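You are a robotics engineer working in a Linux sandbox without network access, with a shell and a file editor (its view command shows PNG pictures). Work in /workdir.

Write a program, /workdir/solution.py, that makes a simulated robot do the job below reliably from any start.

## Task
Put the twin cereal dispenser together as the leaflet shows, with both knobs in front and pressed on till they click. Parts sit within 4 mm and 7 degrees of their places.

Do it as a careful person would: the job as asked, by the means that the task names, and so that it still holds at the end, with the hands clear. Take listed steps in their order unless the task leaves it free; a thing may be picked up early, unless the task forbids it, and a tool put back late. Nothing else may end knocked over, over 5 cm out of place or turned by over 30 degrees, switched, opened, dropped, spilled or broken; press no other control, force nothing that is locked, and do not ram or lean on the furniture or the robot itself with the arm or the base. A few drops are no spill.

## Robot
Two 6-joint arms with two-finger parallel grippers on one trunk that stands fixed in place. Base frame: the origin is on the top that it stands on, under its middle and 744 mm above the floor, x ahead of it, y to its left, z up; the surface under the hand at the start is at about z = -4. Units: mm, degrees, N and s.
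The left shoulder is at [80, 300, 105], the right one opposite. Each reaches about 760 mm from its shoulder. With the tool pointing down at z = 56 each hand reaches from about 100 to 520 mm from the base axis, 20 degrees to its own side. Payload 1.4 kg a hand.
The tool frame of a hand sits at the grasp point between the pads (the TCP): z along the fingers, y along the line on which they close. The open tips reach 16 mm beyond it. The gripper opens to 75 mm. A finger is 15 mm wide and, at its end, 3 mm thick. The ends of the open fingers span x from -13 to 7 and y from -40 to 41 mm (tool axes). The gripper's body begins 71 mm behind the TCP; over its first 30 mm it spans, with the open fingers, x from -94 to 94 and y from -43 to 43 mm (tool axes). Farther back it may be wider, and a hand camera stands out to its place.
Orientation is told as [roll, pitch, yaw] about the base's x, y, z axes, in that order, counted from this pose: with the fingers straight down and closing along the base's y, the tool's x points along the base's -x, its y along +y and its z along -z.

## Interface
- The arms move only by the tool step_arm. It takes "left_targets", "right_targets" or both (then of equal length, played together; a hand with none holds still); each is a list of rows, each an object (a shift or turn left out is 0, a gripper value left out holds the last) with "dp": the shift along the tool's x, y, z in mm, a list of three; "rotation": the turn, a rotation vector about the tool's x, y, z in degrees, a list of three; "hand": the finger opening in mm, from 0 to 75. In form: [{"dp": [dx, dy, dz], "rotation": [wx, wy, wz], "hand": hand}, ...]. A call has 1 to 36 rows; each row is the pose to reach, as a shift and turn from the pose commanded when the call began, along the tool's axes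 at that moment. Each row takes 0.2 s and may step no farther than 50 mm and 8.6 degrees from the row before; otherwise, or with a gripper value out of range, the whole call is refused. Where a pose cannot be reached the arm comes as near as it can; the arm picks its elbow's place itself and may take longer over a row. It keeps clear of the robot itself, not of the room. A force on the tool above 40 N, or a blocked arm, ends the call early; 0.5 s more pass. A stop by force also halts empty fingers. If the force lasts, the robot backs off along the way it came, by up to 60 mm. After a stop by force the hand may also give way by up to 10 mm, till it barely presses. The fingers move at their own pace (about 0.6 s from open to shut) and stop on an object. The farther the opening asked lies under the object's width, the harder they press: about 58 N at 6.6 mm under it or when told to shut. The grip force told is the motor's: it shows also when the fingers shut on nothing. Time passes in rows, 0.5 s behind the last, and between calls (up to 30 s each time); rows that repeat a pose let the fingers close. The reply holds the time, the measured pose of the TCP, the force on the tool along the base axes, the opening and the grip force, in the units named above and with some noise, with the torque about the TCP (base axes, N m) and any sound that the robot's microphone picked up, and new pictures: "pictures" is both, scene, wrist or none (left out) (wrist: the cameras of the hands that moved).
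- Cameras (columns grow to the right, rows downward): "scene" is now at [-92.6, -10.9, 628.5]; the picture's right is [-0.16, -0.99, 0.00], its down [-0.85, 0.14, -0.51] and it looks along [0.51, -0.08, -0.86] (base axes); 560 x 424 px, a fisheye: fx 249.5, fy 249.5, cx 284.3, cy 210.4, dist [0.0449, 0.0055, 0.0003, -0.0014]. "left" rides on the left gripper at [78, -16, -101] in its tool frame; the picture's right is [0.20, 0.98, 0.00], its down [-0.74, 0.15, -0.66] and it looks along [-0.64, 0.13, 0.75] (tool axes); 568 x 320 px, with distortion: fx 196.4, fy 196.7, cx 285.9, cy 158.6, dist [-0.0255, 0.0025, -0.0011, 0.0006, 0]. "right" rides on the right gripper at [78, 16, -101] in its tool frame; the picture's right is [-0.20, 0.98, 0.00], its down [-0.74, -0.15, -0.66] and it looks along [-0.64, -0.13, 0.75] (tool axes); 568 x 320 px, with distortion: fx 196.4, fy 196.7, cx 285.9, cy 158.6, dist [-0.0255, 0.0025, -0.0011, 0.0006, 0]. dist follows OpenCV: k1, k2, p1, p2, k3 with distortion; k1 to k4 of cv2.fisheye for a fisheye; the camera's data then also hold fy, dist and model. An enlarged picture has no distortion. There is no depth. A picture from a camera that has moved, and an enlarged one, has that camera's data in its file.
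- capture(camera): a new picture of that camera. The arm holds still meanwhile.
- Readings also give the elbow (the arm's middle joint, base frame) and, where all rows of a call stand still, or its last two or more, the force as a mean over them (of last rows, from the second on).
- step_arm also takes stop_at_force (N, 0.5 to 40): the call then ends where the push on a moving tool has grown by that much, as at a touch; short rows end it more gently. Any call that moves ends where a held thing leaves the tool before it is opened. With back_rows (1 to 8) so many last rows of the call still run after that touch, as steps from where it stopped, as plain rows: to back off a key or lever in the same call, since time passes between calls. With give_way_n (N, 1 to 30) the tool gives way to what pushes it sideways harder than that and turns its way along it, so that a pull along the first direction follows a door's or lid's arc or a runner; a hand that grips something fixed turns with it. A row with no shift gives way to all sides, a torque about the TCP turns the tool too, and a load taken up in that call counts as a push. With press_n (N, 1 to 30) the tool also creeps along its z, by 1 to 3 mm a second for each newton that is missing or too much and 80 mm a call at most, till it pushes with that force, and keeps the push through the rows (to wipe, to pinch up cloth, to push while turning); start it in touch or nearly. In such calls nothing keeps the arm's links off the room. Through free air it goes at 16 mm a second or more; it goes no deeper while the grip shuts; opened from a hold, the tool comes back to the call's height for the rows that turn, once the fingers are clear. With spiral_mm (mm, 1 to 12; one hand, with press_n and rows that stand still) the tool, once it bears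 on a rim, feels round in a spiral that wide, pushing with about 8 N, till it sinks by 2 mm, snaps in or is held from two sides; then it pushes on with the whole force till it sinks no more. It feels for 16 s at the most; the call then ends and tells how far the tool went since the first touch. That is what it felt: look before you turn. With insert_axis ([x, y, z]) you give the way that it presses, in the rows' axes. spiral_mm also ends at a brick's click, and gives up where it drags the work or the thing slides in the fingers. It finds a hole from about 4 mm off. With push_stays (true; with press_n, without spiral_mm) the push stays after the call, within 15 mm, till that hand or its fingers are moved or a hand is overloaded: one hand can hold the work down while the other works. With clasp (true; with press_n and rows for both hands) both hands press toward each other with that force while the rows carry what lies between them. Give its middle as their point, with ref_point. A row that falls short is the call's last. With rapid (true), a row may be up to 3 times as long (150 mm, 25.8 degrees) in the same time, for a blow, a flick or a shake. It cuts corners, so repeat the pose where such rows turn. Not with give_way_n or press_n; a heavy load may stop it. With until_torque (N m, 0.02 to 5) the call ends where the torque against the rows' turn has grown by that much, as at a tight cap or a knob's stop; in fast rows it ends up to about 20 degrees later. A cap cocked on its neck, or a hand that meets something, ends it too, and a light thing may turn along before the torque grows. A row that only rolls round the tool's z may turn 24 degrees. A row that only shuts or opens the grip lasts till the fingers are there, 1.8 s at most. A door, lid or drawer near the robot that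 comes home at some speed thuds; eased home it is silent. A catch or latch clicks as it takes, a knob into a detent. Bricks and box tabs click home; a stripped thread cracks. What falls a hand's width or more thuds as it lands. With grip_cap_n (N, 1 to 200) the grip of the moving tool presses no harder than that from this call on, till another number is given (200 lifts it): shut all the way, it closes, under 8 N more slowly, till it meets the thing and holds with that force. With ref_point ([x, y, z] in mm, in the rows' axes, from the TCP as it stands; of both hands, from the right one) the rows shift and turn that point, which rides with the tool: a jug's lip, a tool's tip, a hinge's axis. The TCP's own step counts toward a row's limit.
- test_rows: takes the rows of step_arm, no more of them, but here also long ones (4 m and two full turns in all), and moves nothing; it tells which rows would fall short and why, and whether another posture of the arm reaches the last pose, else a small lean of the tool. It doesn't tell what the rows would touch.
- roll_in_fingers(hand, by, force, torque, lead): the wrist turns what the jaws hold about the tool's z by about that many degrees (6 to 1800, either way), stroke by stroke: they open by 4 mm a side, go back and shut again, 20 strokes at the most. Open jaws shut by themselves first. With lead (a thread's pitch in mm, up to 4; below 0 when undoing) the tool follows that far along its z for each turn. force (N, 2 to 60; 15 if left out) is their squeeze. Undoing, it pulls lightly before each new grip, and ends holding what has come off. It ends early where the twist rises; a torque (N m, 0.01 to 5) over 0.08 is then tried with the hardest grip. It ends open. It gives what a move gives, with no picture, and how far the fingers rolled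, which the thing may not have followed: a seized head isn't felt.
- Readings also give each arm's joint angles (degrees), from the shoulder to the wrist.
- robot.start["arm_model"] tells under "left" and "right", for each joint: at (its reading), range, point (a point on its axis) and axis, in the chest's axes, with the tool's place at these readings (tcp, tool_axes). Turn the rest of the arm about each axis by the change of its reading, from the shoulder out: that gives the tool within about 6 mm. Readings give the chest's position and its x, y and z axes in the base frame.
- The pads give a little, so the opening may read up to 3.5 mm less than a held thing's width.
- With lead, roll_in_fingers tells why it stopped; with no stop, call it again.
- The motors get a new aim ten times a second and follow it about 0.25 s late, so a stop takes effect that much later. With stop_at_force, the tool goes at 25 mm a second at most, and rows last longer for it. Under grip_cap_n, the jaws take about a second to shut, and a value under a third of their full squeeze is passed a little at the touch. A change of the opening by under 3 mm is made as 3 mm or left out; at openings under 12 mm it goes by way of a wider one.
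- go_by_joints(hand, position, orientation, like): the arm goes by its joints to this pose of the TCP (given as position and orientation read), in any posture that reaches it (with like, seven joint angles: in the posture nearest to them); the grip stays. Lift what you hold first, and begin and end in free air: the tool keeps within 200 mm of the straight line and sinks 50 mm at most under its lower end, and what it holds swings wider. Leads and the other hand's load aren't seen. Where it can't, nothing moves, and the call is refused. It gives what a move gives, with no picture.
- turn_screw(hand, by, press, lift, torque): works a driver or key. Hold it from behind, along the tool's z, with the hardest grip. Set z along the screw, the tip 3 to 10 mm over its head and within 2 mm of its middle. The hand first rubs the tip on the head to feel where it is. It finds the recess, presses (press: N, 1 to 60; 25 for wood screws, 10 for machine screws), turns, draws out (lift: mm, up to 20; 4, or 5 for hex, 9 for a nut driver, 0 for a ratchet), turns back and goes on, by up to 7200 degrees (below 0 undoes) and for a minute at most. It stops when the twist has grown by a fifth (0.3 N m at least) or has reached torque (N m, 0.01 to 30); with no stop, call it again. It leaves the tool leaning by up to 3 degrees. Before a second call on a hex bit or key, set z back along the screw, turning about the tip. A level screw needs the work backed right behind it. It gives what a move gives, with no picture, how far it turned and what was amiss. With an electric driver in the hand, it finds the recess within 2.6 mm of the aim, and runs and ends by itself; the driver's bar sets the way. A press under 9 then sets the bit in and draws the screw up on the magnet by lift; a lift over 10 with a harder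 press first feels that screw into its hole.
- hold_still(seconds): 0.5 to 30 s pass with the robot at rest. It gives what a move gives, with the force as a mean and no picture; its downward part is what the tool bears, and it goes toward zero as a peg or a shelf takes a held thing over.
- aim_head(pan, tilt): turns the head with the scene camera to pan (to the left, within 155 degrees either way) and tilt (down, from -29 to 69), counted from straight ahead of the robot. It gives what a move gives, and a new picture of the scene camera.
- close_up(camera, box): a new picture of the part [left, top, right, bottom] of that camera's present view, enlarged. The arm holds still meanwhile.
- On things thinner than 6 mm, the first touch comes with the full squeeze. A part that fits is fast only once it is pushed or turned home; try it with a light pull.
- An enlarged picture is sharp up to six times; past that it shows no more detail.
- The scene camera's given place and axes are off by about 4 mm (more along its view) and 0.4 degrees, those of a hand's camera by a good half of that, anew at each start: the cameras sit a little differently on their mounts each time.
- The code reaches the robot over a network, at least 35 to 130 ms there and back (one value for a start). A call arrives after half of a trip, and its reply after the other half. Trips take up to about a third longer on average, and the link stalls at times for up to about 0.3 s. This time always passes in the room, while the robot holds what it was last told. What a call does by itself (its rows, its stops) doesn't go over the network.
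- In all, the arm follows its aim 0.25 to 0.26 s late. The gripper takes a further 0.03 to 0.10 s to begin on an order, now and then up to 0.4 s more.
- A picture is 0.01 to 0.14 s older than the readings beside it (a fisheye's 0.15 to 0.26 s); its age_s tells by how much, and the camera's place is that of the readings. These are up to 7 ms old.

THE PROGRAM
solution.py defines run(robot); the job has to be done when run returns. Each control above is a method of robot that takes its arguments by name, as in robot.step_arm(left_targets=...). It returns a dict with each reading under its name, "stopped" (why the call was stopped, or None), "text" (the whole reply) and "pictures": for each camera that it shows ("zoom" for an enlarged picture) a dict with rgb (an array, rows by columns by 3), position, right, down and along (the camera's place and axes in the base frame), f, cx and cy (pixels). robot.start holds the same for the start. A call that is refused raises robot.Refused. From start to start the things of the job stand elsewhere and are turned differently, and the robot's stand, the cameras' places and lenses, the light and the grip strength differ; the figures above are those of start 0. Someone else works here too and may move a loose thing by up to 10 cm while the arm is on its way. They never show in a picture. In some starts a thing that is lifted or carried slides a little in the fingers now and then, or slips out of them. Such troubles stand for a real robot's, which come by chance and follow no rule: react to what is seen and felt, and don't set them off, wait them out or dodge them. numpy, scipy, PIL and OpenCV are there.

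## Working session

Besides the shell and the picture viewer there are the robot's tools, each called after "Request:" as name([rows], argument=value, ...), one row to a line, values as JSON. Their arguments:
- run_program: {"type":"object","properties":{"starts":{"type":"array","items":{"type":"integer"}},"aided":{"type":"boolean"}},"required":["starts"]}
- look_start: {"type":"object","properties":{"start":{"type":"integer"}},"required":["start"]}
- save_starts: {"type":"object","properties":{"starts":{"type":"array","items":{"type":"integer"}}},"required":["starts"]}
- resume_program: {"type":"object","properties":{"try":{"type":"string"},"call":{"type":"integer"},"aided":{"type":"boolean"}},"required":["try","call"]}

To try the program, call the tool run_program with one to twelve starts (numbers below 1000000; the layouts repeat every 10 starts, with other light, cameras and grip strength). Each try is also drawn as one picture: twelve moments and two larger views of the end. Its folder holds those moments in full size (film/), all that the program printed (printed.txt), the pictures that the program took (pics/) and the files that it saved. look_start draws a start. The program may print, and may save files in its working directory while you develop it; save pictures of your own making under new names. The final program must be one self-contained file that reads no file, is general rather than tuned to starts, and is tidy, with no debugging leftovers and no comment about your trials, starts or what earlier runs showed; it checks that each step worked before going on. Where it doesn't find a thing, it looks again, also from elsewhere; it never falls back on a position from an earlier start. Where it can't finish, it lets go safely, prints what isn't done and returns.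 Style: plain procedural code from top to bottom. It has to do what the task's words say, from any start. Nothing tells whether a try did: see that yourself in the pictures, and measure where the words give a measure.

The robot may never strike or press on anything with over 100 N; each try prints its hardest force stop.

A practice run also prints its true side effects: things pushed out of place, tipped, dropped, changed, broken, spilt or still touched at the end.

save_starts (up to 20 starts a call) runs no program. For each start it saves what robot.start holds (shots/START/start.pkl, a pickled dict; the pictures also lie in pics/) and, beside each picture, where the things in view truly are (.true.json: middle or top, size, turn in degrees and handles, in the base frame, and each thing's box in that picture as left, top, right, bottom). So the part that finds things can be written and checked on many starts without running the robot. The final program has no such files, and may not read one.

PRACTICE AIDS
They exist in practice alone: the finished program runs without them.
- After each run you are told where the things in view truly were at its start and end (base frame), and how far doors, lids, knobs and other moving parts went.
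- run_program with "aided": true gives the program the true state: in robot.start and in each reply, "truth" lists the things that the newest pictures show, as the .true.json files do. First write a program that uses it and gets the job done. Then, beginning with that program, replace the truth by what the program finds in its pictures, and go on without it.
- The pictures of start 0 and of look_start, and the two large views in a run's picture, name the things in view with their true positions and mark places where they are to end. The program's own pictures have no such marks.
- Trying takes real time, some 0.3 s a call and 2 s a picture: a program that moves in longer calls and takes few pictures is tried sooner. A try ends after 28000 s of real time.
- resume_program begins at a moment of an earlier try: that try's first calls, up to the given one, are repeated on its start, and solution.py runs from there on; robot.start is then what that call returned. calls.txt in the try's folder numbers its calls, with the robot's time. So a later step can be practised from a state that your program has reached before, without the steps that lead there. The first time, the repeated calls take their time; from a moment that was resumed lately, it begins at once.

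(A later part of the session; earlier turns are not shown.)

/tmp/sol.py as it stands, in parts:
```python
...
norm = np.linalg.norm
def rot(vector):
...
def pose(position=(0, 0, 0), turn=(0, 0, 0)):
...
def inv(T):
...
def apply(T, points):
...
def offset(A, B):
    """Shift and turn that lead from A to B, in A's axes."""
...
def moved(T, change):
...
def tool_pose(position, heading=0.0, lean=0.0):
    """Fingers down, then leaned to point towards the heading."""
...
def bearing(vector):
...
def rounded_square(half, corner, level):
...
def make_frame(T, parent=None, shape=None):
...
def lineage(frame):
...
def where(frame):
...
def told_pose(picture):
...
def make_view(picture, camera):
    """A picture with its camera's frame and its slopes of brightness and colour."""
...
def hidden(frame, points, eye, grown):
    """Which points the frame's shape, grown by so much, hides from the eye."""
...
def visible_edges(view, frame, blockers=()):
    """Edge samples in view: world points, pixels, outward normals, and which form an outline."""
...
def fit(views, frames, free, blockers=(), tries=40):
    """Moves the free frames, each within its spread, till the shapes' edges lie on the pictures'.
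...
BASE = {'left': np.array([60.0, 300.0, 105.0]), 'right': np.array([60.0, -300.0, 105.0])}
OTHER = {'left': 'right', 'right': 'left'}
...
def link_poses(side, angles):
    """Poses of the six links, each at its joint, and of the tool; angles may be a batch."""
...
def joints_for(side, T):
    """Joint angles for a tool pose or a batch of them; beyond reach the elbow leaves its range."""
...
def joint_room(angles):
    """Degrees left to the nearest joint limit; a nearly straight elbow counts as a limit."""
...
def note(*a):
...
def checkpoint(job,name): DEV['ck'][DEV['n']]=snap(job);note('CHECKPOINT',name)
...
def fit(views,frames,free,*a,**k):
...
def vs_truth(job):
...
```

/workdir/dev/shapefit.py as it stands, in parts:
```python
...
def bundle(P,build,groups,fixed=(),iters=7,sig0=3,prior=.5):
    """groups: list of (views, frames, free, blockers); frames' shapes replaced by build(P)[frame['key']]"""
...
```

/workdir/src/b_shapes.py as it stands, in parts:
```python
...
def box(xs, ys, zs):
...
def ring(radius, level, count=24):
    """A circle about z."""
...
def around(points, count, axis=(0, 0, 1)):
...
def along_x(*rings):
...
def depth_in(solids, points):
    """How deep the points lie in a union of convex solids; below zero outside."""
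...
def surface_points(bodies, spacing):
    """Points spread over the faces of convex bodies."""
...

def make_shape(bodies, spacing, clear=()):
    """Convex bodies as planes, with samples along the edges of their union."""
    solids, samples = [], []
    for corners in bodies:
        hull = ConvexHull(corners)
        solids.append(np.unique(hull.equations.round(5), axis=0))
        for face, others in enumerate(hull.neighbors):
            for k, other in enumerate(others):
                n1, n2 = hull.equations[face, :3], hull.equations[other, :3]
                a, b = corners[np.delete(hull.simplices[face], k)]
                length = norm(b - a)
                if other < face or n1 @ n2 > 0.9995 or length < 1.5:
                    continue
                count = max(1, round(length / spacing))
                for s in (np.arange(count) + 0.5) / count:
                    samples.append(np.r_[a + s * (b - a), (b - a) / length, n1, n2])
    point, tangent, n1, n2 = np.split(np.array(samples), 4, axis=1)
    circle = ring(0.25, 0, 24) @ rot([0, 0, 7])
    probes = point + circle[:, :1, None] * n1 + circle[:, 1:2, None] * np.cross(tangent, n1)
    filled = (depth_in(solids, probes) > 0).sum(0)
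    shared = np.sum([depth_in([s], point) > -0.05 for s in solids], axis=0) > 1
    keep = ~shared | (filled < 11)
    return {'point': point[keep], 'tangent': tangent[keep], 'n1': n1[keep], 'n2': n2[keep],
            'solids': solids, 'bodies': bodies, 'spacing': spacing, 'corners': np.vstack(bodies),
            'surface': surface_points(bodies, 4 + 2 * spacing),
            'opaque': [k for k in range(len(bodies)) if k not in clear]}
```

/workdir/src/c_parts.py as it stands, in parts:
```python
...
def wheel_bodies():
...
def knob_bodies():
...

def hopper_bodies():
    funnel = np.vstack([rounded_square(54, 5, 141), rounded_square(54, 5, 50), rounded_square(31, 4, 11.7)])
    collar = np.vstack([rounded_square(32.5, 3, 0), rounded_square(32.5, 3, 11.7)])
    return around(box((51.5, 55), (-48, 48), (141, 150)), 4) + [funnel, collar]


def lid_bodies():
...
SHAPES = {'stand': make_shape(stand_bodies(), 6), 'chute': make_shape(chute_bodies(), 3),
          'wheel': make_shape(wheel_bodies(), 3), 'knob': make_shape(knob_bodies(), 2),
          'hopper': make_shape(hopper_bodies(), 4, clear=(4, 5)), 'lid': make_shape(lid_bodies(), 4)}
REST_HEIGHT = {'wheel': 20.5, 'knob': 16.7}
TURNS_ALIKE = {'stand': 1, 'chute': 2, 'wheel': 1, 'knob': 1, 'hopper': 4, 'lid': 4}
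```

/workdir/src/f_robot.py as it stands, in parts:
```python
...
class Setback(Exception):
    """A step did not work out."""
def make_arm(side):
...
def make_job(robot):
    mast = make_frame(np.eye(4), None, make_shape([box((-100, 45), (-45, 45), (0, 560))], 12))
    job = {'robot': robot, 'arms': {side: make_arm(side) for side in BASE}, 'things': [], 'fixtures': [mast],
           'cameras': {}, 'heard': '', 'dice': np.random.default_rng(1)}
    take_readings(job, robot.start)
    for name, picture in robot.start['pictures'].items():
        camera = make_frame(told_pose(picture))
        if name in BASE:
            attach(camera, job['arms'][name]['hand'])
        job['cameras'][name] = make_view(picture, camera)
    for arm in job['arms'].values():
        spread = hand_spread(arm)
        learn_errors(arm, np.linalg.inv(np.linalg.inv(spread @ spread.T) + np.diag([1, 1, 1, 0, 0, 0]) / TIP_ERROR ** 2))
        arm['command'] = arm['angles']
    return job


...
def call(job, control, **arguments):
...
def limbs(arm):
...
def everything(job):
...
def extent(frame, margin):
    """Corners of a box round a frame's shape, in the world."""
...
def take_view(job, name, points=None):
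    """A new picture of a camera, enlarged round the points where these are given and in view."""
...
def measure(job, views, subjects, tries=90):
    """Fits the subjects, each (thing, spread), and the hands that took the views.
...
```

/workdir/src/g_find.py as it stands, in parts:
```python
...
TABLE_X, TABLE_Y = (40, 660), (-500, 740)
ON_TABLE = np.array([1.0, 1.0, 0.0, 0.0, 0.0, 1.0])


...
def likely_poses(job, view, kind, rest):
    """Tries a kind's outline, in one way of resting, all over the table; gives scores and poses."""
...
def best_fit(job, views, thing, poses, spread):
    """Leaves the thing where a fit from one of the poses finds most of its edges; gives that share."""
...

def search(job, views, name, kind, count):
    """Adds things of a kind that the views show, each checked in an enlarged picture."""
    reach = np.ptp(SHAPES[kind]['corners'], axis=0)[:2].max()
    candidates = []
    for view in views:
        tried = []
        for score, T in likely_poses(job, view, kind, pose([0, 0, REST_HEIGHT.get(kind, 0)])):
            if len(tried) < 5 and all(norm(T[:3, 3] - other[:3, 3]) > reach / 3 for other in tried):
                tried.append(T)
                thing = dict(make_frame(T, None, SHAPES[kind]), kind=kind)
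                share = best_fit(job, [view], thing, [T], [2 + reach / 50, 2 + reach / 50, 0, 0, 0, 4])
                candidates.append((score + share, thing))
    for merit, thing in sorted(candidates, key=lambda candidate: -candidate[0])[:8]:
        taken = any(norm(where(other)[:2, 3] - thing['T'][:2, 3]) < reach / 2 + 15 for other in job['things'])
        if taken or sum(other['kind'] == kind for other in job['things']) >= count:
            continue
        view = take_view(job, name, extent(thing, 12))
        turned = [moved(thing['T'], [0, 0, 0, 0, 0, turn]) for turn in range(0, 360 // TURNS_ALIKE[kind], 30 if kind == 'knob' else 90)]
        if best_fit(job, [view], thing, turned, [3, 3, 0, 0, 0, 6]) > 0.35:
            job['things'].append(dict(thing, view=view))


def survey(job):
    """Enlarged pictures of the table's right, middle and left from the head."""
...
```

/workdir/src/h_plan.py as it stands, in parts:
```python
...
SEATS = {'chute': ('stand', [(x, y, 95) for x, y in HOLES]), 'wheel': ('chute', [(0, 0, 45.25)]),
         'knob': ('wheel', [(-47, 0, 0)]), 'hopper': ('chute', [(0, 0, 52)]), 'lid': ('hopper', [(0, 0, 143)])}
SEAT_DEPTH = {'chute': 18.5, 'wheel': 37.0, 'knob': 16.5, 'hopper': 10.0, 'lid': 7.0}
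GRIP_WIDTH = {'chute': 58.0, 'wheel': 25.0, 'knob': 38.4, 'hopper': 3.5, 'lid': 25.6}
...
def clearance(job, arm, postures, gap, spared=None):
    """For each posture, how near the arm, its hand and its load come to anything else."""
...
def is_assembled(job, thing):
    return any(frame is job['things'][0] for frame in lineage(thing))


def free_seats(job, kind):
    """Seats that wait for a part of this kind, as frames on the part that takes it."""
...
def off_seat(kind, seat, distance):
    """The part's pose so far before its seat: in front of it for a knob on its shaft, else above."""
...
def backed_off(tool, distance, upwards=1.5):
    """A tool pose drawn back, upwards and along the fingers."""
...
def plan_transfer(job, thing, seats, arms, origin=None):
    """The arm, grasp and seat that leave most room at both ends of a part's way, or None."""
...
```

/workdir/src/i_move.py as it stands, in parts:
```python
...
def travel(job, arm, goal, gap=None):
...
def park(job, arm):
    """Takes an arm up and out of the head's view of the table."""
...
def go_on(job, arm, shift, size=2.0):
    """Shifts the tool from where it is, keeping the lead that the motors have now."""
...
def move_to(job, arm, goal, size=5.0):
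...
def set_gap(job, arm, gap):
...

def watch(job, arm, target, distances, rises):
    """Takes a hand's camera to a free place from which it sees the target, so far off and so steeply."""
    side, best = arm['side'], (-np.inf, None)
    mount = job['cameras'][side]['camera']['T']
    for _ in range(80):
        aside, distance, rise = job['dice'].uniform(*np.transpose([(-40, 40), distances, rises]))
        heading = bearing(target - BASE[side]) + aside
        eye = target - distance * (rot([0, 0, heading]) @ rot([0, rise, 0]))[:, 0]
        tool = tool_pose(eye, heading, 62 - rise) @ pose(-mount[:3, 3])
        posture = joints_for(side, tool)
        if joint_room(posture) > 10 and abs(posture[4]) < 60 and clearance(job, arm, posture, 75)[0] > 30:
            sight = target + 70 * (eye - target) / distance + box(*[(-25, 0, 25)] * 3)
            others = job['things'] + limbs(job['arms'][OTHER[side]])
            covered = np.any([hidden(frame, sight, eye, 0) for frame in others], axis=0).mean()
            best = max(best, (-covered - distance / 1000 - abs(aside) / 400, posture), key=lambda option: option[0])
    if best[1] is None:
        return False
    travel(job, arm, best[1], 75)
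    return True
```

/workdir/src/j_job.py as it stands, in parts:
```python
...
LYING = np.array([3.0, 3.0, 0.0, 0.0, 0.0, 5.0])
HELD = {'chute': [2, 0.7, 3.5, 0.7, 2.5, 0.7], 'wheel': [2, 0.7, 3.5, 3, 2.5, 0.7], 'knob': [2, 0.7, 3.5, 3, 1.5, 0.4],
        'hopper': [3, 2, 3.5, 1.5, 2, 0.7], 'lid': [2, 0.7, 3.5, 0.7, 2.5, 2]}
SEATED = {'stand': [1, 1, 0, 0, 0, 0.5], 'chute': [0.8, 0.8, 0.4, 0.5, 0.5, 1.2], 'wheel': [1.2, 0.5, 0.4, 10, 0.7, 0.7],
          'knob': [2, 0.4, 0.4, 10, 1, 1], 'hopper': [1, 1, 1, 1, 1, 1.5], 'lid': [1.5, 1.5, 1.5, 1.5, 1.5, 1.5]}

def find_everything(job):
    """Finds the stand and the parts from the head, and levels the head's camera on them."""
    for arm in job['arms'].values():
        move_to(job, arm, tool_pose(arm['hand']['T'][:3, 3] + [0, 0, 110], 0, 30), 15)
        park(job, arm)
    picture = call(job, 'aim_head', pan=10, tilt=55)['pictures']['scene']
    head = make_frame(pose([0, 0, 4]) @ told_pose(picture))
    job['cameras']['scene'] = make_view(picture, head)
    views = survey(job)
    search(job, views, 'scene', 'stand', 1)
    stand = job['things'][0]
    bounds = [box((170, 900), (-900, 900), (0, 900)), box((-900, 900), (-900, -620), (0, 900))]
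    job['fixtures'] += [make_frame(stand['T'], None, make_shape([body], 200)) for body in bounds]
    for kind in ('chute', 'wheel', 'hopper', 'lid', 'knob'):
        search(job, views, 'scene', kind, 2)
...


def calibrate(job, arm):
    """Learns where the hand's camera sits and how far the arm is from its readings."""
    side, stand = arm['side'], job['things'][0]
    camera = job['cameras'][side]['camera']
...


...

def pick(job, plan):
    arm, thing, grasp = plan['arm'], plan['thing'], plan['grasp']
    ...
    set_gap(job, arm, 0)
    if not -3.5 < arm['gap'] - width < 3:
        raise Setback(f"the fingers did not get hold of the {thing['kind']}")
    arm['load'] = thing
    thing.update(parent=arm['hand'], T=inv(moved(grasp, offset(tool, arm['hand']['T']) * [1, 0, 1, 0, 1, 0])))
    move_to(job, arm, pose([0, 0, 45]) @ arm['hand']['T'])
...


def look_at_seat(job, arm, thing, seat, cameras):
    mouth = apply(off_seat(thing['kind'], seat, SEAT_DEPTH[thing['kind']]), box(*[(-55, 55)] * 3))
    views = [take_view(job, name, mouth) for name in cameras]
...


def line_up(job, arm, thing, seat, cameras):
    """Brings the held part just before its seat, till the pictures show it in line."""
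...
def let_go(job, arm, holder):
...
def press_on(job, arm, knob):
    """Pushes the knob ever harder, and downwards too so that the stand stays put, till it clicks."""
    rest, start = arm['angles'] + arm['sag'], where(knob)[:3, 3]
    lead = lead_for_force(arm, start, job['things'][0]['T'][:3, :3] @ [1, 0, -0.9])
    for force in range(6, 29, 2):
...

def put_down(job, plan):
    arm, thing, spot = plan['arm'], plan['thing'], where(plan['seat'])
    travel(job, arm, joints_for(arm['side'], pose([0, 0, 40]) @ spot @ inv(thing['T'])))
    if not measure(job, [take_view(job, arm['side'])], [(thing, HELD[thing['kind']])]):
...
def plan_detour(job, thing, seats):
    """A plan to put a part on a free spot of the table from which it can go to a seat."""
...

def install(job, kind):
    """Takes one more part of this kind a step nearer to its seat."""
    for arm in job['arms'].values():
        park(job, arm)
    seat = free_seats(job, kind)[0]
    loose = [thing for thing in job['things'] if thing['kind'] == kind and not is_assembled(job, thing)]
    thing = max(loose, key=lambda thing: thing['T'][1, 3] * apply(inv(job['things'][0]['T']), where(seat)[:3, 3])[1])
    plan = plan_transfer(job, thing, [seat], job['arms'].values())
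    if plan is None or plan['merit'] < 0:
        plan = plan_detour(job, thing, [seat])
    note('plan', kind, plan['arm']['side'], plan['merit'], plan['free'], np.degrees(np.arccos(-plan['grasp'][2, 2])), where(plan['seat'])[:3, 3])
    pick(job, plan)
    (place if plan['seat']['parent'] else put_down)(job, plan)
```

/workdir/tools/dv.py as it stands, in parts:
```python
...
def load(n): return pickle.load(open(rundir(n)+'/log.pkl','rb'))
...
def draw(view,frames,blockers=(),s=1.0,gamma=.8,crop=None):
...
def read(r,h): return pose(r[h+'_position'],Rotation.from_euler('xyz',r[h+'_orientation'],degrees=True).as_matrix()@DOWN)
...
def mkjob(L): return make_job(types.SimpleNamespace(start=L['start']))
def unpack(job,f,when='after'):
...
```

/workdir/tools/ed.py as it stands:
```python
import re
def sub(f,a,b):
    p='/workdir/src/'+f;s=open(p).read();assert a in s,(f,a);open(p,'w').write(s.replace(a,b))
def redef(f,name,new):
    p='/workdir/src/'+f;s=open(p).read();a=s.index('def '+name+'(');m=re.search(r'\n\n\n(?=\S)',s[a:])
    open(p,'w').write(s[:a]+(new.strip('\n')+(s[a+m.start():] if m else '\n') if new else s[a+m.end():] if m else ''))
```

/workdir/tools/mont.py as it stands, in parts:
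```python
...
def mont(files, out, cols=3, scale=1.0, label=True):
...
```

View /workdir/v/a.png

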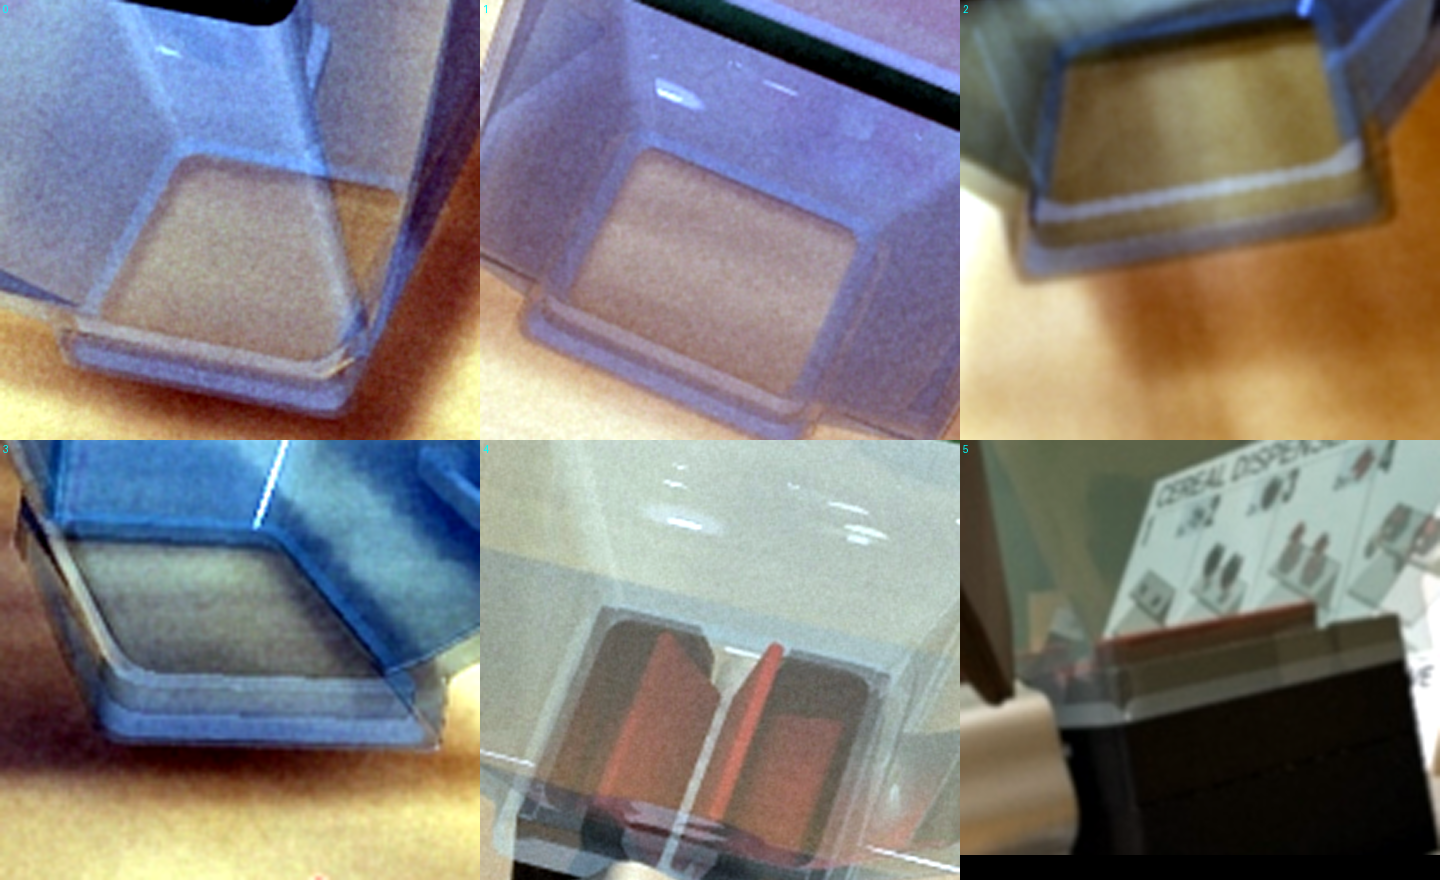

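```bash
cd /workdir && python3 - <<'E'
exec(open('tools/ed.py').read())
redef('b_shapes.py','make_shape','''
def edge_samples(a, b, n1, n2, spacing):
    """Rows of point, tangent and the two faces' normals along an edge."""
    length = norm(b - a)
    count = max(1, round(length / spacing)) if length > 1.5 else 0
    return [np.r_[a + (k + 0.5) / count * (b - a), (b - a) / length, n1, n2] for k in range(count)]


def make_shape(bodies, spacing, clear=(), loops=()):
    """Convex bodies as planes, with samples along the edges of their union and along level loops."""
    solids, samples = [], []
    for corners in bodies:
        hull = ConvexHull(corners)
        solids.append(np.unique(hull.equations.round(5), axis=0))
        for (face, k), other in np.ndenumerate(hull.neighbors):
            n1, n2 = hull.equations[[face, other], :3]
            if other > face and n1 @ n2 < 0.9995:
                samples += edge_samples(*corners[np.delete(hull.simplices[face], k)], n1, n2, spacing)
    point, tangent, n1, n2 = np.split(np.array(samples), 4, axis=1)
    circle = ring(0.25, 0, 24) @ rot([0, 0, 7])
    probes = point + circle[:, :1, None] * n1 + circle[:, 1:2, None] * np.cross(tangent, n1)
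    filled = (depth_in(solids, probes) > 0).sum(0)
    shared = np.sum([depth_in([s], point) > -0.05 for s in solids], axis=0) > 1
    samples = list(itertools.compress(samples, ~shared | (filled < 11)))
    for loop in loops:
        for a, b in zip(loop, np.roll(loop, 1, 0)):
            samples += edge_samples(a, b, (0, 0, 1), (0, 0, -1), spacing)
    point, tangent, n1, n2 = np.split(np.array(samples), 4, axis=1)
    return {'point': point, 'tangent': tangent, 'n1': n1, 'n2': n2, 'solids': solids, 'bodies': bodies,
            'spacing': spacing, 'corners': np.vstack(bodies), 'surface': surface_points(bodies, 4 + 2 * spacing),
            'opaque': [k for k in range(len(bodies)) if k not in clear]}
''')
E
cat > dev/hop.py <<'E'
exec(open('/workdir/tools/dv.py').read());exec(open('/workdir/dev/shapefit.py').read())
rs=rounded_square
def build(p):
    funnel=np.vstack([rs(p['h'],p['r'],p['z1']),rs(p['b'],p['rb'],p['zb']),rs(p['k2'],p['r2'],p['zk'])])
    collar=np.vstack([rs(p['k'],p['rk'],0),rs(p['k'],p['rk'],p['zk'])])
    return {0:make_shape([funnel,collar]+around(box((53,54),(-50,50),(p['z0']+.5,p['z1']-.5)),4),4,clear=(0,1),loops=[rs(p['h'],p['r'],p['z0']),rs(p['th'],p['rt'],p['zt'])])}
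P=dict(h=55.5,r=7,z0=141.5,z1=149.5,b=55,rb=6,zb=50,k2=31,r2=5,zk=11.5,k=33,rk=3,th=26.5,rt=4,zt=9)
SH=build(P);G=[]
D=pickle.load(open('dev/views.pkl','rb'))
for p,c,h,hd in D['hopper']:
    f=dict(make_frame(np.eye(4),None,SH[0]),key=0);bl=[]
    if h:
        a=make_arm(h);a['hand']['T']=hd
        for g,s in zip(a['fingers'],(1,-1)): g['T']=pose([0,s*37.5,0])
        bl=[a['hand']]+a['fingers']
    G.append(([(make_view(p,make_frame(c)),[f],bl)],[(f,np.array([4,4,4,2,2,2.]))]))
L=load(11)
for F in L['fits']:
    if F['n'] in (55,57,60,63,68,87,112,119,124,126,129,139,152,175):
        job=mkjob(L);V=unpack(job,F);t=job['things'][F['subjects'][0][0]]
        for v in V:
            f=dict(make_frame(where(t),None,SH[0]),key=0)
            G.append(([(v,[f],[x for x in everything(job) if x is not t])],[(f,np.array([3,3,3,1,1,1.]))]))
for rep in range(2):
    print(np.array([fit([g[0][0][0]],g[0][0][1],g[1],g[0][0][2],60)[0][0] for g in G]))
    bundle(P,build,G,iters=10,sig0=2.5,fixed=('b',))
mont([draw(*G[a][0][0],gamma=.7,s=1.3,crop=(480,480)) for a in (0,1,5,16,17,20)],'v/a.png',3)
E
time python3 dev/hop.py
```

```text
[ 0.52  0.53  0.60  0.48  0.53  0.46  0.43  0.40  0.50  0.48  0.48  0.53  0.49  0.53  0.51  0.50  0.49  0.45  0.43  0.47  0.55  0.63  0.64  0.76  0.74  0.78  0.43  0.45  0.76  0.44  0.44  0.70  0.45
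  0.31  0.69  0.46  0.41  0.60  0.68  0.78  0.73  0.40  0.30  0.73  0.39  0.24  0.71  0.36  0.20]
49 0.549 h=55.34 r=5.39 z0=140.89 z1=149.75 rb=5.17 zb=49.52 k2=31.94 r2=3.58? zk=12.05 k=32.49 rk=1.52? th=25.94 rt=5.41 zt=8.63
[ 0.62  0.64  0.66  0.58  0.59  0.54  0.51  0.55  0.63  0.64  0.60  0.59  0.63  0.61  0.66  0.61  0.60  0.59  0.57  0.60  0.60  0.74  0.79  0.74  0.71  0.76  0.52  0.38  0.77  0.54  0.48  0.76  0.55
  0.33  0.81  0.60  0.45  0.64  0.80  0.72  0.64  0.48  0.37  0.65  0.50  0.26  0.63  0.45  0.21]
49 0.549 h=55.31 r=5.38 z0=140.88 z1=149.77 rb=5.26 zb=49.59 k2=31.86 r2=3.41? zk=12.04 k=32.39 rk=1.27? th=25.93 rt=5.41 zt=8.67
real	0m45.374s
user	0m44.851s
sys	0m0.720s
```

View /workdir/v/a.png

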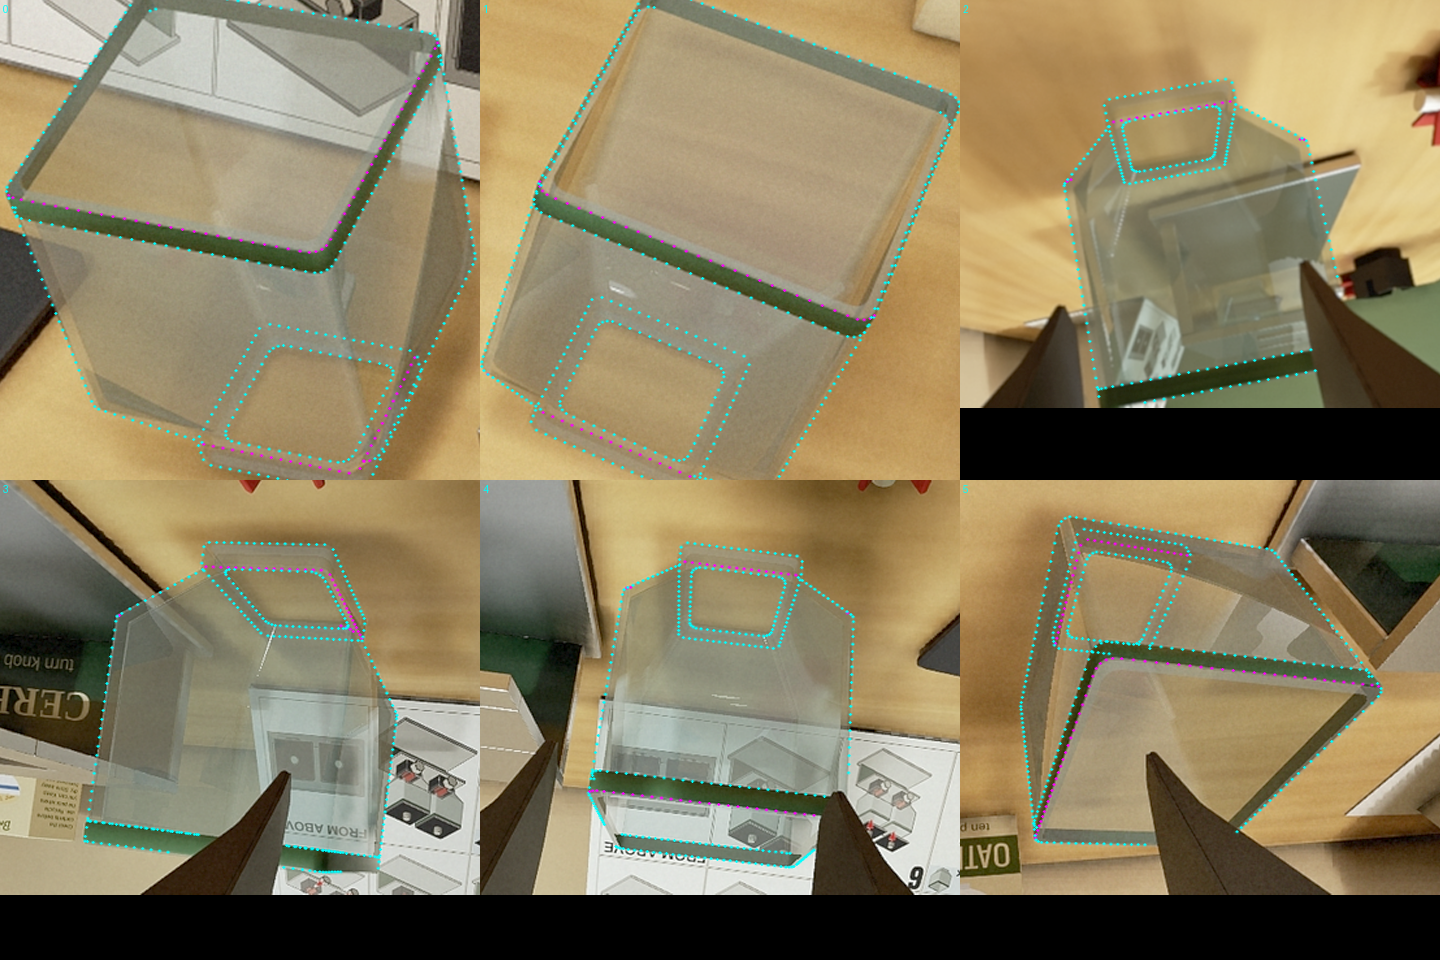

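```bash
cd /workdir && python3 - <<'E'
exec(open('tools/ed.py').read())
redef('c_parts.py','hopper_bodies','''
def hopper_shape():
    """Clear walls, through which the throat and the coloured band at the top show."""
    funnel = np.vstack([rounded_square(55.3, 5.4, 149.8), rounded_square(55, 5.3, 49.6), rounded_square(32.4, 2, 12.3)])
    collar = np.vstack([rounded_square(32.4, 2, 0), rounded_square(32.4, 2, 12.3)])
    band = around(box((53, 54), (-50, 50), (141.5, 149.3)), 4)
    return make_shape([funnel, collar] + band, 4, (0, 1), [rounded_square(55.3, 5.4, 140.9), rounded_square(25.9, 5.4, 8.6)])
''')
sub('c_parts.py',"make_shape(hopper_bodies(), 4, clear=(4, 5))","hopper_shape()")
sub('h_plan.py',"(0, 0, 52)","(0, 0, 54)");sub('h_plan.py',"'hopper': 10.0","'hopper': 8.0");sub('h_plan.py','53.3','53.5')
E
cat > dev/t1.py <<'E'
exec(open('/workdir/tools/dv.py').read())
L=load(11);job=mkjob(L)
for F in L['fits']:
    if F['n']<64: continue
    V=unpack(job,F,'before');S=[(job['things'][i],sp) for i,sp in F['subjects']]
    if len(S)<2: continue
    for r in range(2): ok=measure(job,V,S)
    t,c,s=[x[0] for x in S]
    print(F['n'],ok,offset(where(c)@pose([0,0,62]),where(t)).round(1),'chute',offset(where(s),where(c)).round(1),'held',t['T'][:3,3].round(1),where(s)[:2,3].round(1))
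E
python3 dev/t1.py | sed 's/  */ /g;s/0 / /g;s/0]/]/g'
```

```text
68 True [-4.9 4.5 6.3 1.9 1.0 -1.1] chute [ -8.3 -65.7 96.1 0.1 0.0 0.0] held [104.5 -55.1 92.5] [ 385.5 73.6]
73 True [ 1.8 0.7 5.5 -0.2 2.3 0.2] chute [ -8.3 -65.5 96.0 0.1 0.3 -0.1] held [105.7 -53.3 96.3] [ 385.2 73.3]
78 True [-0.5 0.4 5.3 0.1 0.7 0.1] chute [ -8.3 -65.4 96.0 0.1 0.3 0.1] held [104.1 -53.6 92.3] [ 385.3 73.3]
87 True [-1.8 0.7 5.2 0.2 1.2 0.9] chute [ -8.1 -65.7 95.8 -0.1 -0.2 -0.0] held [104.0 -53.3 92.3] [ 385.6 73.6]
93 True [-2.2 0.6 11.9 0.1 0.7 0.2] chute [ -8.2 -65.7 96.0 0.0 -0.1 0.1] held [104.7 -52.3 91.5] [ 385.4 73.6]
102 True [ 1.0 1.6 -0.7 0.3 1.0 0.4] chute [ -7.5 -65.5 95.8 0.2 -0.8 -0.1] held [106.7 -53.2 96.8] [ 385.3 73.3]
112 True [-0.2 1.2 2.9 0.6 0.7 0.1] chute [ -7.9 -65.6 95.9 0.1 -0.3 0.1] held [106.8 -53.0 96.8] [ 385.3 73.5]
119 True [ 0.0 -0.2 -7.7 0.0 0.4 0.2] chute [ -7.8 -65.4 95.9 0.0 -0.4 -0.0] held [ 0.0 -0.2 54.3] [ 385.2 73.4]
139 True [-7.7 5.7 16.7 1.2 2.2 0.8] chute [-7.0 64.4 95.6 -0.1 -0.1 0.2] held [ 99.5 -53.8 97.6] [ 383.9 72.3]
144 True [ 3.1 1.1 8.6 0.5 0.3 -0.6] chute [-7.0 64.4 95.5 -0.1 -0.1 0.2] held [ 99.4 -53.8 97.7] [ 383.9 72.3]
152 True [ 4.9 1.9 3.0 0.5 -0.1 0.0] chute [-6.8 64.4 95.4 -0.1 0.0 0.2] held [ 98.6 -53.4 98.7] [ 383.8 72.3]
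158 True [ 3.5 2.2 10.4 0.5 0.2 -0.4] chute [-6.7 64.5 95.5 -0.1 -0.1 0.4] held [ 98.7 -53.6 98.5] [ 383.6 72.1]
169 True [ 5.6 1.5 3.1 0.5 -0.2 0.1] chute [-6.7 64.4 95.4 -0.1 -0.0 0.3] held [ 98.6 -53.4 98.7] [ 383.8 72.3]
175 True [ 4.4 1.8 10.3 0.4 -0.1 -0.2] chute [-6.7 64.5 95.4 -0.1 -0.2 0.4] held [ 98.8 -53.2 98.4] [ 383.5 72.1]
179 True [ 4.0 1.5 2.4 0.5 -0.0 0.2] chute [-6.6 64.4 95.4 -0.1 -0.1 0.2] held [ 98.5 -53.5 98.7] [ 383.7 72.3]
185 True [ 5.5 2.2 2.7 0.3 -0.2 -0.2] chute [-6.7 64.3 95.4 -0.1 -0.1 0.2] held [ 99.4 -53.4 97.7] [ 384.0 72.3]
195 True [ 3.9 1.1 4.2 0.5 0.1 -0.0] chute [-6.6 64.4 95.4 -0.1 -0.1 0.2] held [ 98.6 -53.5 98.6] [ 383.9 72.3]
202 True [ 5.1 1.5 2.9 0.7 -0.0 -0.0] chute [-6.6 64.4 95.4 -0.1 -0.0 0.3] held [ 98.7 -52.7 97.7] [ 383.8 72.3]
21 False [ 3.2 -1.2 8.7 -0.6 -2.4 0.3] chute [-6.3 64.3 95.3 -0.1 -0.1 0.4] held [ 3.2 -1.2 70.7] [ 383.5 72.4]
```

```bash
cd /workdir && python3 - <<'E'
exec(open('tools/ed.py').read())
sub('b_shapes.py','along level loops','along loops')
sub('c_parts.py',"""'wheel': make_shape(wheel_bodies(), 3), 'knob': make_shape(knob_bodies(), 2),
          'hopper': hopper_shape(), 'lid': make_shape(lid_bodies(), 4)}""","""'wheel': make_shape(wheel_bodies(), 3), 'hopper': hopper_shape(), 'lid': make_shape(lid_bodies(), 4),
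          'knob': make_shape(knob_bodies(), 2, (), [along_x(ring(5.6, 12, 16))])}""")
sub('g_find.py',"ON_TABLE = np.array([1.0, 1.0, 0.0, 0.0, 0.0, 1.0])\n","RECOGNISED = 0.37\n")
redef('g_find.py','search','''
def search(job, views, name, kind, count):
    """Up to so many things of a kind that the views show, each checked in an enlarged picture."""
    reach = np.ptp(SHAPES[kind]['corners'], axis=0)[:2].max()
    candidates, found = [], []
    for view in views:
        tried = []
        for score, T in likely_poses(job, view, kind, pose([0, 0, REST_HEIGHT.get(kind, 0)])):
            if len(tried) < 5 and all(norm(T[:3, 3] - other[:3, 3]) > reach / 3 for other in tried):
                tried.append(T)
                thing = dict(make_frame(T, None, SHAPES[kind]), kind=kind)
                share = best_fit(job, [view], thing, [T], [2 + reach / 50, 2 + reach / 50, 0, 0, 0, 4])
                candidates.append((score + share, thing))
    for merit, thing in sorted(candidates, key=lambda candidate: -candidate[0])[:8]:
        if len(found) < count and all(norm(where(other)[:2, 3] - thing['T'][:2, 3]) > reach / 2 + 15 for other in job['things'] + found):
            view = take_view(job, name, extent(thing, 12))
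            turned = [moved(thing['T'], [0, 0, 0, 0, 0, turn]) for turn in range(0, 360 // TURNS_ALIKE[kind], 30 if kind == 'knob' else 90)]
            if best_fit(job, [view], thing, turned, [3, 3, 0, 0, 0, 6]) > RECOGNISED:
                found.append(dict(thing, view=view))
    return found
''')
sub('f_robot.py',"""    job = {'robot': robot, 'arms': {side: make_arm(side) for side in BASE}, 'things': [], 'fixtures': [mast],
           'cameras': {}, 'heard': '', 'dice': np.random.default_rng(1)}""","""    stand = dict(make_frame(np.eye(4), None, SHAPES['stand']), kind='stand')
    job = {'robot': robot, 'arms': {side: make_arm(side) for side in BASE}, 'stand': stand, 'things': [],
           'fixtures': [mast], 'cameras': {}, 'heard': '', 'dice': np.random.default_rng(1)}""")
sub('h_plan.py',"job['things'][0]","job['stand']")
redef('i_move.py','watch','''
def watch(job, arm, target, distances, rises):
    """Takes a hand's camera where it sees the target, so far off and so steeply, and otherwise than the head does."""
    side, best = arm['side'], (-np.inf, None)
    mount, head = (job['cameras'][name]['camera']['T'][:3, 3] for name in (side, 'scene'))
    others, cloud = job['things'] + limbs(job['arms'][OTHER[side]]), box(*[(-25, 0, 25)] * 3)
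    for _ in range(120):
        aside, distance, rise = job['dice'].uniform(*np.transpose([(-45, 45), distances, rises]))
        heading = bearing(target - BASE[side]) + aside
        sight = (rot([0, 0, heading]) @ rot([0, rise, 0]))[:, 0]
        eye = target - distance * sight
        posture = joints_for(side, tool_pose(eye, heading + 0.4 * mount[1], 64 - rise) @ pose(-mount))
        if joint_room(posture) > 10 and abs(posture[4]) < 60 and clearance(job, arm, posture, 75)[0] > 30:
            own = [make_frame(T, None, limb['shape']) for limb, T in zip(limbs(arm), link_poses(side, posture)[[0, 1, 2, 3, 6, 6]])]
            covered = np.any([hidden(frame, target - 70 * sight + cloud, eye, 0) for frame in others], axis=0).mean()
            in_the_way = np.any([hidden(frame, target + 2 * cloud, head, 10) for frame in own], axis=0).mean()
            crosswise = norm(np.cross(sight, target - head)) / norm(target - head)
            merit = 0.6 * crosswise - covered - in_the_way - distance / 1000 - abs(posture[4]) / 600
            best = max(best, (merit, posture), key=lambda option: option[0])
    if best[1] is None:
        return False
    travel(job, arm, best[1], 75)
    return True
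''')
redef('j_job.py','find_everything','''
def loose_parts(job, kind=None):
    return [thing for thing in job['things'] if not is_assembled(job, thing) and kind in (None, thing['kind'])]


def missing(job, kind):
    return 2 - sum(thing['kind'] == kind for thing in job['things'])


def forget(job, thing):
    job['things'] = [other for other in job['things'] if other is not thing]


def seek_stand(job):
    found = search(dict(job, things=loose_parts(job)), survey(job), 'scene', 'stand', 1)
    if not found:
        raise Setback('the stand is not to be seen')
    job['stand'].update(found[0])


def seek_parts(job, name, views):
    for kind in ('chute', 'wheel', 'hopper', 'lid', 'knob'):
        if missing(job, kind):
            job['things'] += search(job, views, name, kind, missing(job, kind))


def find_everything(job):
    """Finds the stand and the parts from the head, and levels the head's camera on them."""
    for arm in job['arms'].values():
        move_to(job, arm, tool_pose(arm['hand']['T'][:3, 3] + [0, 0, 110], 0, 30), 15)
        park(job, arm)
    picture = call(job, 'aim_head', pan=10, tilt=55)['pictures']['scene']
    head = make_frame(pose([0, 0, 4]) @ told_pose(picture))
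    job['cameras']['scene'] = make_view(picture, head)
    seek_stand(job)
    job['things'].append(job['stand'])
    bounds = [box((170, 900), (-900, 900), (0, 900)), box((-900, 900), (-900, -620), (0, 900))]
    job['fixtures'] += [make_frame(job['stand']['T'], None, make_shape([body], 200)) for body in bounds]
    seek_parts(job, 'scene', survey(job))
    free = [(head, [0, 0, 8, 0.4, 0.4, 0.4])] + [(thing, [4, 4, 0, 0, 0, 2]) for thing in job['things']]
    for _ in range(4):
        fit([thing['view'] for thing in job['things']], job['things'], free, everything(job), 0)


def is_still_there(job, thing):
    """Looks at a thing from the head, unless most of it is hidden from there."""
    wide = job['cameras']['scene']
    if len(visible_edges(wide, thing, everything(job))[0]) <= 0.35 * len(visible_edges(wide, thing)[0]):
        return True
    return best_fit(job, [take_view(job, 'scene', extent(thing, 12))], thing, [thing['T']], LYING) > RECOGNISED


def take_stock(job, kind):
    """Checks that all is where it was, and seeks what is not: a part of this kind also with the hands' cameras."""
    for arm in job['arms'].values():
        park(job, arm)
    for thing in loose_parts(job):
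        if not is_still_there(job, thing):
            forget(job, thing)
    if not is_still_there(job, job['stand']):
        seek_stand(job)
    if len(job['things']) <= 2 * len(SEATS):
        seek_parts(job, 'scene', survey(job))
    for y, x in itertools.product((-330, -90, 150, 390, 600), (480, 260)):
        arm = job['arms']['left' if y > 0 else 'right']
        if not loose_parts(job, kind) and watch(job, arm, np.array([x, y, 0]), (280, 400), (50, 80)):
            seek_parts(job, arm['side'], [take_view(job, arm['side'])])
            park(job, arm)
''')
sub('j_job.py',"side, stand = arm['side'], job['things'][0]","side, stand = arm['side'], job['stand']")
sub('j_job.py',"job['things'][0]['T'][:3, :3] @ [1","job['stand']['T'][:3, :3] @ [1")
sub('j_job.py',"""    if not -3.5 < arm['gap'] - width < 3:
""","""    if not has_hold_of(arm, thing):
""")
sub('j_job.py',"""    thing.update(parent=arm['hand'], T=inv""","""    thing.update(origin=thing['T'], parent=arm['hand'], T=inv""")
sub('j_job.py',"def pick(job",'''def has_hold_of(arm, thing):
    width = GRIP_WIDTH[thing['kind']]
    return max(width - 5, 1.2) < arm['gap'] < width + 3


def pick(job''')
redef('j_job.py','look_at_seat','''
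def look_at_seat(job, thing, seat, cameras):
    """Measures a part and what it is to sit on; gives how it lies to its seat."""
    mouth = apply(off_seat(thing['kind'], seat, SEAT_DEPTH[thing['kind']]), box(*[(-55, 55)] * 3))
    views = [take_view(job, name, np.vstack([mouth, extent(thing, 6)])) for name in cameras]
    holders = [(holder, SEATED[holder['kind']]) for holder in lineage(seat['parent'])]
    if not any(measure(job, views, [(thing, doubt * np.array(HELD[thing['kind']]))] + holders) for doubt in (1, 2.5)):
        raise Setback(f"the {thing['kind']} is not to be seen at its seat")
    return offset(where(seat), where(thing))
''')
sub('j_job.py',"""        look_at_seat(job, arm, thing, seat, cameras)
        miss""","""        look_at_seat(job, thing, seat, cameras)
        miss""")
redef('j_job.py','place','''
def insert(job, arm, thing, seat, cameras):
    """Lines the part up and puts it in; where it does not go in, tries again a little aside."""
    kind = thing['kind']
    axis = 0 if kind == 'knob' else 2
    for nudge in NUDGES:
        line_up(job, arm, thing, dict(seat, T=seat['T'] @ pose(np.insert(nudge, axis, 0))), cameras)
        checkpoint(job, 'lined')
        job['heard'] = ''
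        inwards = (where(seat) - off_seat(kind, seat, 1))[:3, 3]
        go_on(job, arm, inwards * (SEAT_DEPTH[kind] + 8))
        note('down', kind, offset(where(seat), where(thing)), arm['force'])
        short = abs(look_at_seat(job, thing, seat, cameras)[axis])
        note('short', short)
        if short < (5 if kind == 'knob' else 3):
            return
        move_to(job, arm, pose(-inwards * (SEAT_DEPTH[kind] + 12 - short)) @ arm['hand']['T'])
    raise Setback(f'the {kind} does not go in')


def place(job, plan):
    arm, thing, seat = plan['arm'], plan['thing'], plan['seat']
    kind, cameras = thing['kind'], [arm['side']]
    travel(job, arm, joints_for(arm['side'], off_seat(kind, seat, SEAT_DEPTH[kind] + 20) @ inv(thing['T'])))
    if kind in ('hopper', 'lid'):
        cameras.append('scene')
        if watch(job, job['arms'][OTHER[arm['side']]], where(seat)[:3, 3], (240, 360), (0, 35)):
            cameras.append(OTHER[arm['side']])
    look_at_seat(job, thing, seat, cameras)
    insert(job, arm, thing, seat, cameras)
    if kind == 'knob':
        press_on(job, arm, thing)
    let_go(job, arm, seat['parent'])
    miss = look_at_seat(job, thing, seat, cameras)
    note('seated', kind, miss)
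    thing['T'] = moved(seat['T'], miss * ([1, 0, 0, 1, 0, 0] if kind in REST_HEIGHT else [1, 1, 0, 0, 0, 1]))
''')
sub('j_job.py',"""def put_down(job, plan):
    arm, thing, spot = plan['arm'], plan['thing'], where(plan['seat'])
""","""def put_down(job, arm, spot):
    thing = arm['load']
""")
sub('j_job.py',"SEATED = {","NUDGES = ((0.0, 0), (0.0, 0), (-1.6, 0), (1.6, 0), (0, 1.5), (0, -1.5), (-3.2, 0), (3.2, 0))\nSEATED = {")
redef('j_job.py','install','''
def install(job, kind):
    """Takes one more part of this kind a step nearer to its seat."""
    take_stock(job, kind)
    if not loose_parts(job, kind):
        raise Setback(f'no loose {kind} is to be seen')
    seat = free_seats(job, kind)[0]
    side = apply(inv(job['stand']['T']), where(seat)[:3, 3])[1]
    thing = max(loose_parts(job, kind), key=lambda thing: side * thing['T'][1, 3])
    plan = plan_transfer(job, thing, [seat], job['arms'].values())
    if plan is None or plan['merit'] < 0:
        plan = plan_detour(job, thing, [seat]) or plan
    if plan is None:
        raise Setback(f'a {kind} lies where no hand can take it')
    note('plan', kind, plan['arm']['side'], plan['merit'], plan['free'], np.degrees(np.arccos(-plan['grasp'][2, 2])), thing['T'][:2, 3].round(), where(plan['seat'])[:3, 3].round())
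    pick(job, plan)
    if plan['seat']['parent']:
        place(job, plan)
    else:
        put_down(job, plan['arm'], plan['seat']['T'])


def free_hand(job, arm):
    """Puts back what the hand still holds, or opens it and draws it away from what it is near."""
    call(job, 'hold_still', seconds=1)
    thing = arm['load']
    if thing is not None and has_hold_of(arm, thing):
        put_down(job, arm, thing['origin'])
        return
    forget(job, thing)
    arm['load'] = None
    if clearance(job, arm, arm['posture'], arm['gap'])[0] < 15:
        set_gap(job, arm, min(75, arm['gap'] + 10))
        move_to(job, arm, backed_off(arm['hand']['T'], 45))


def assemble(job, kind):
    """Seats both parts of a kind, beginning anew after a setback."""
    for _ in range(12):
        try:
            checkpoint(job, kind)
            install(job, kind)
        except Setback as setback:
            note('SETBACK', setback)
            print(f'Trying again: {setback}.')
            for arm in job['arms'].values():
                free_hand(job, arm)
        if not free_seats(job, kind):
            return
    raise Setback(f'a {kind} could not be seated')


def run(robot):
    job = make_job(robot)
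    to_do = list(SEATS)
    try:
        find_everything(job)
        vs_truth(job)
        for arm in job['arms'].values():
            calibrate(job, arm)
            park(job, arm)
        while to_do:
            assemble(job, to_do[0])
            to_do.pop(0)
    except (Setback, robot.Refused) as trouble:
        note('SETBACK final', trouble)
        print(f"Not done: the {'s, '.join(to_do)}s, as {trouble}.")
    for step, arm in itertools.product((free_hand, park), job['arms'].values()):
        try:
            step(job, arm)
        except (Setback, robot.Refused) as trouble:
            print(f"The {arm['side']} hand is not clear: {trouble}.")
''')
E
echo 'def dev_run(robot): final_run(robot)' > dev/m0.py; cat dev/m1.py; tools/mk.sh dev/m0.py
```

```text
def dev_run(robot):
    job=make_job(robot);find_everything(job);vs_truth(job)
    for arm in job['arms'].values(): calibrate(job,arm);park(job,arm)
    for kind in ('chute','wheel'):
        checkpoint(job,kind)
        for _ in range(4):
            if free_seats(job,kind): install(job,kind)
    checkpoint(job,'knob')
```

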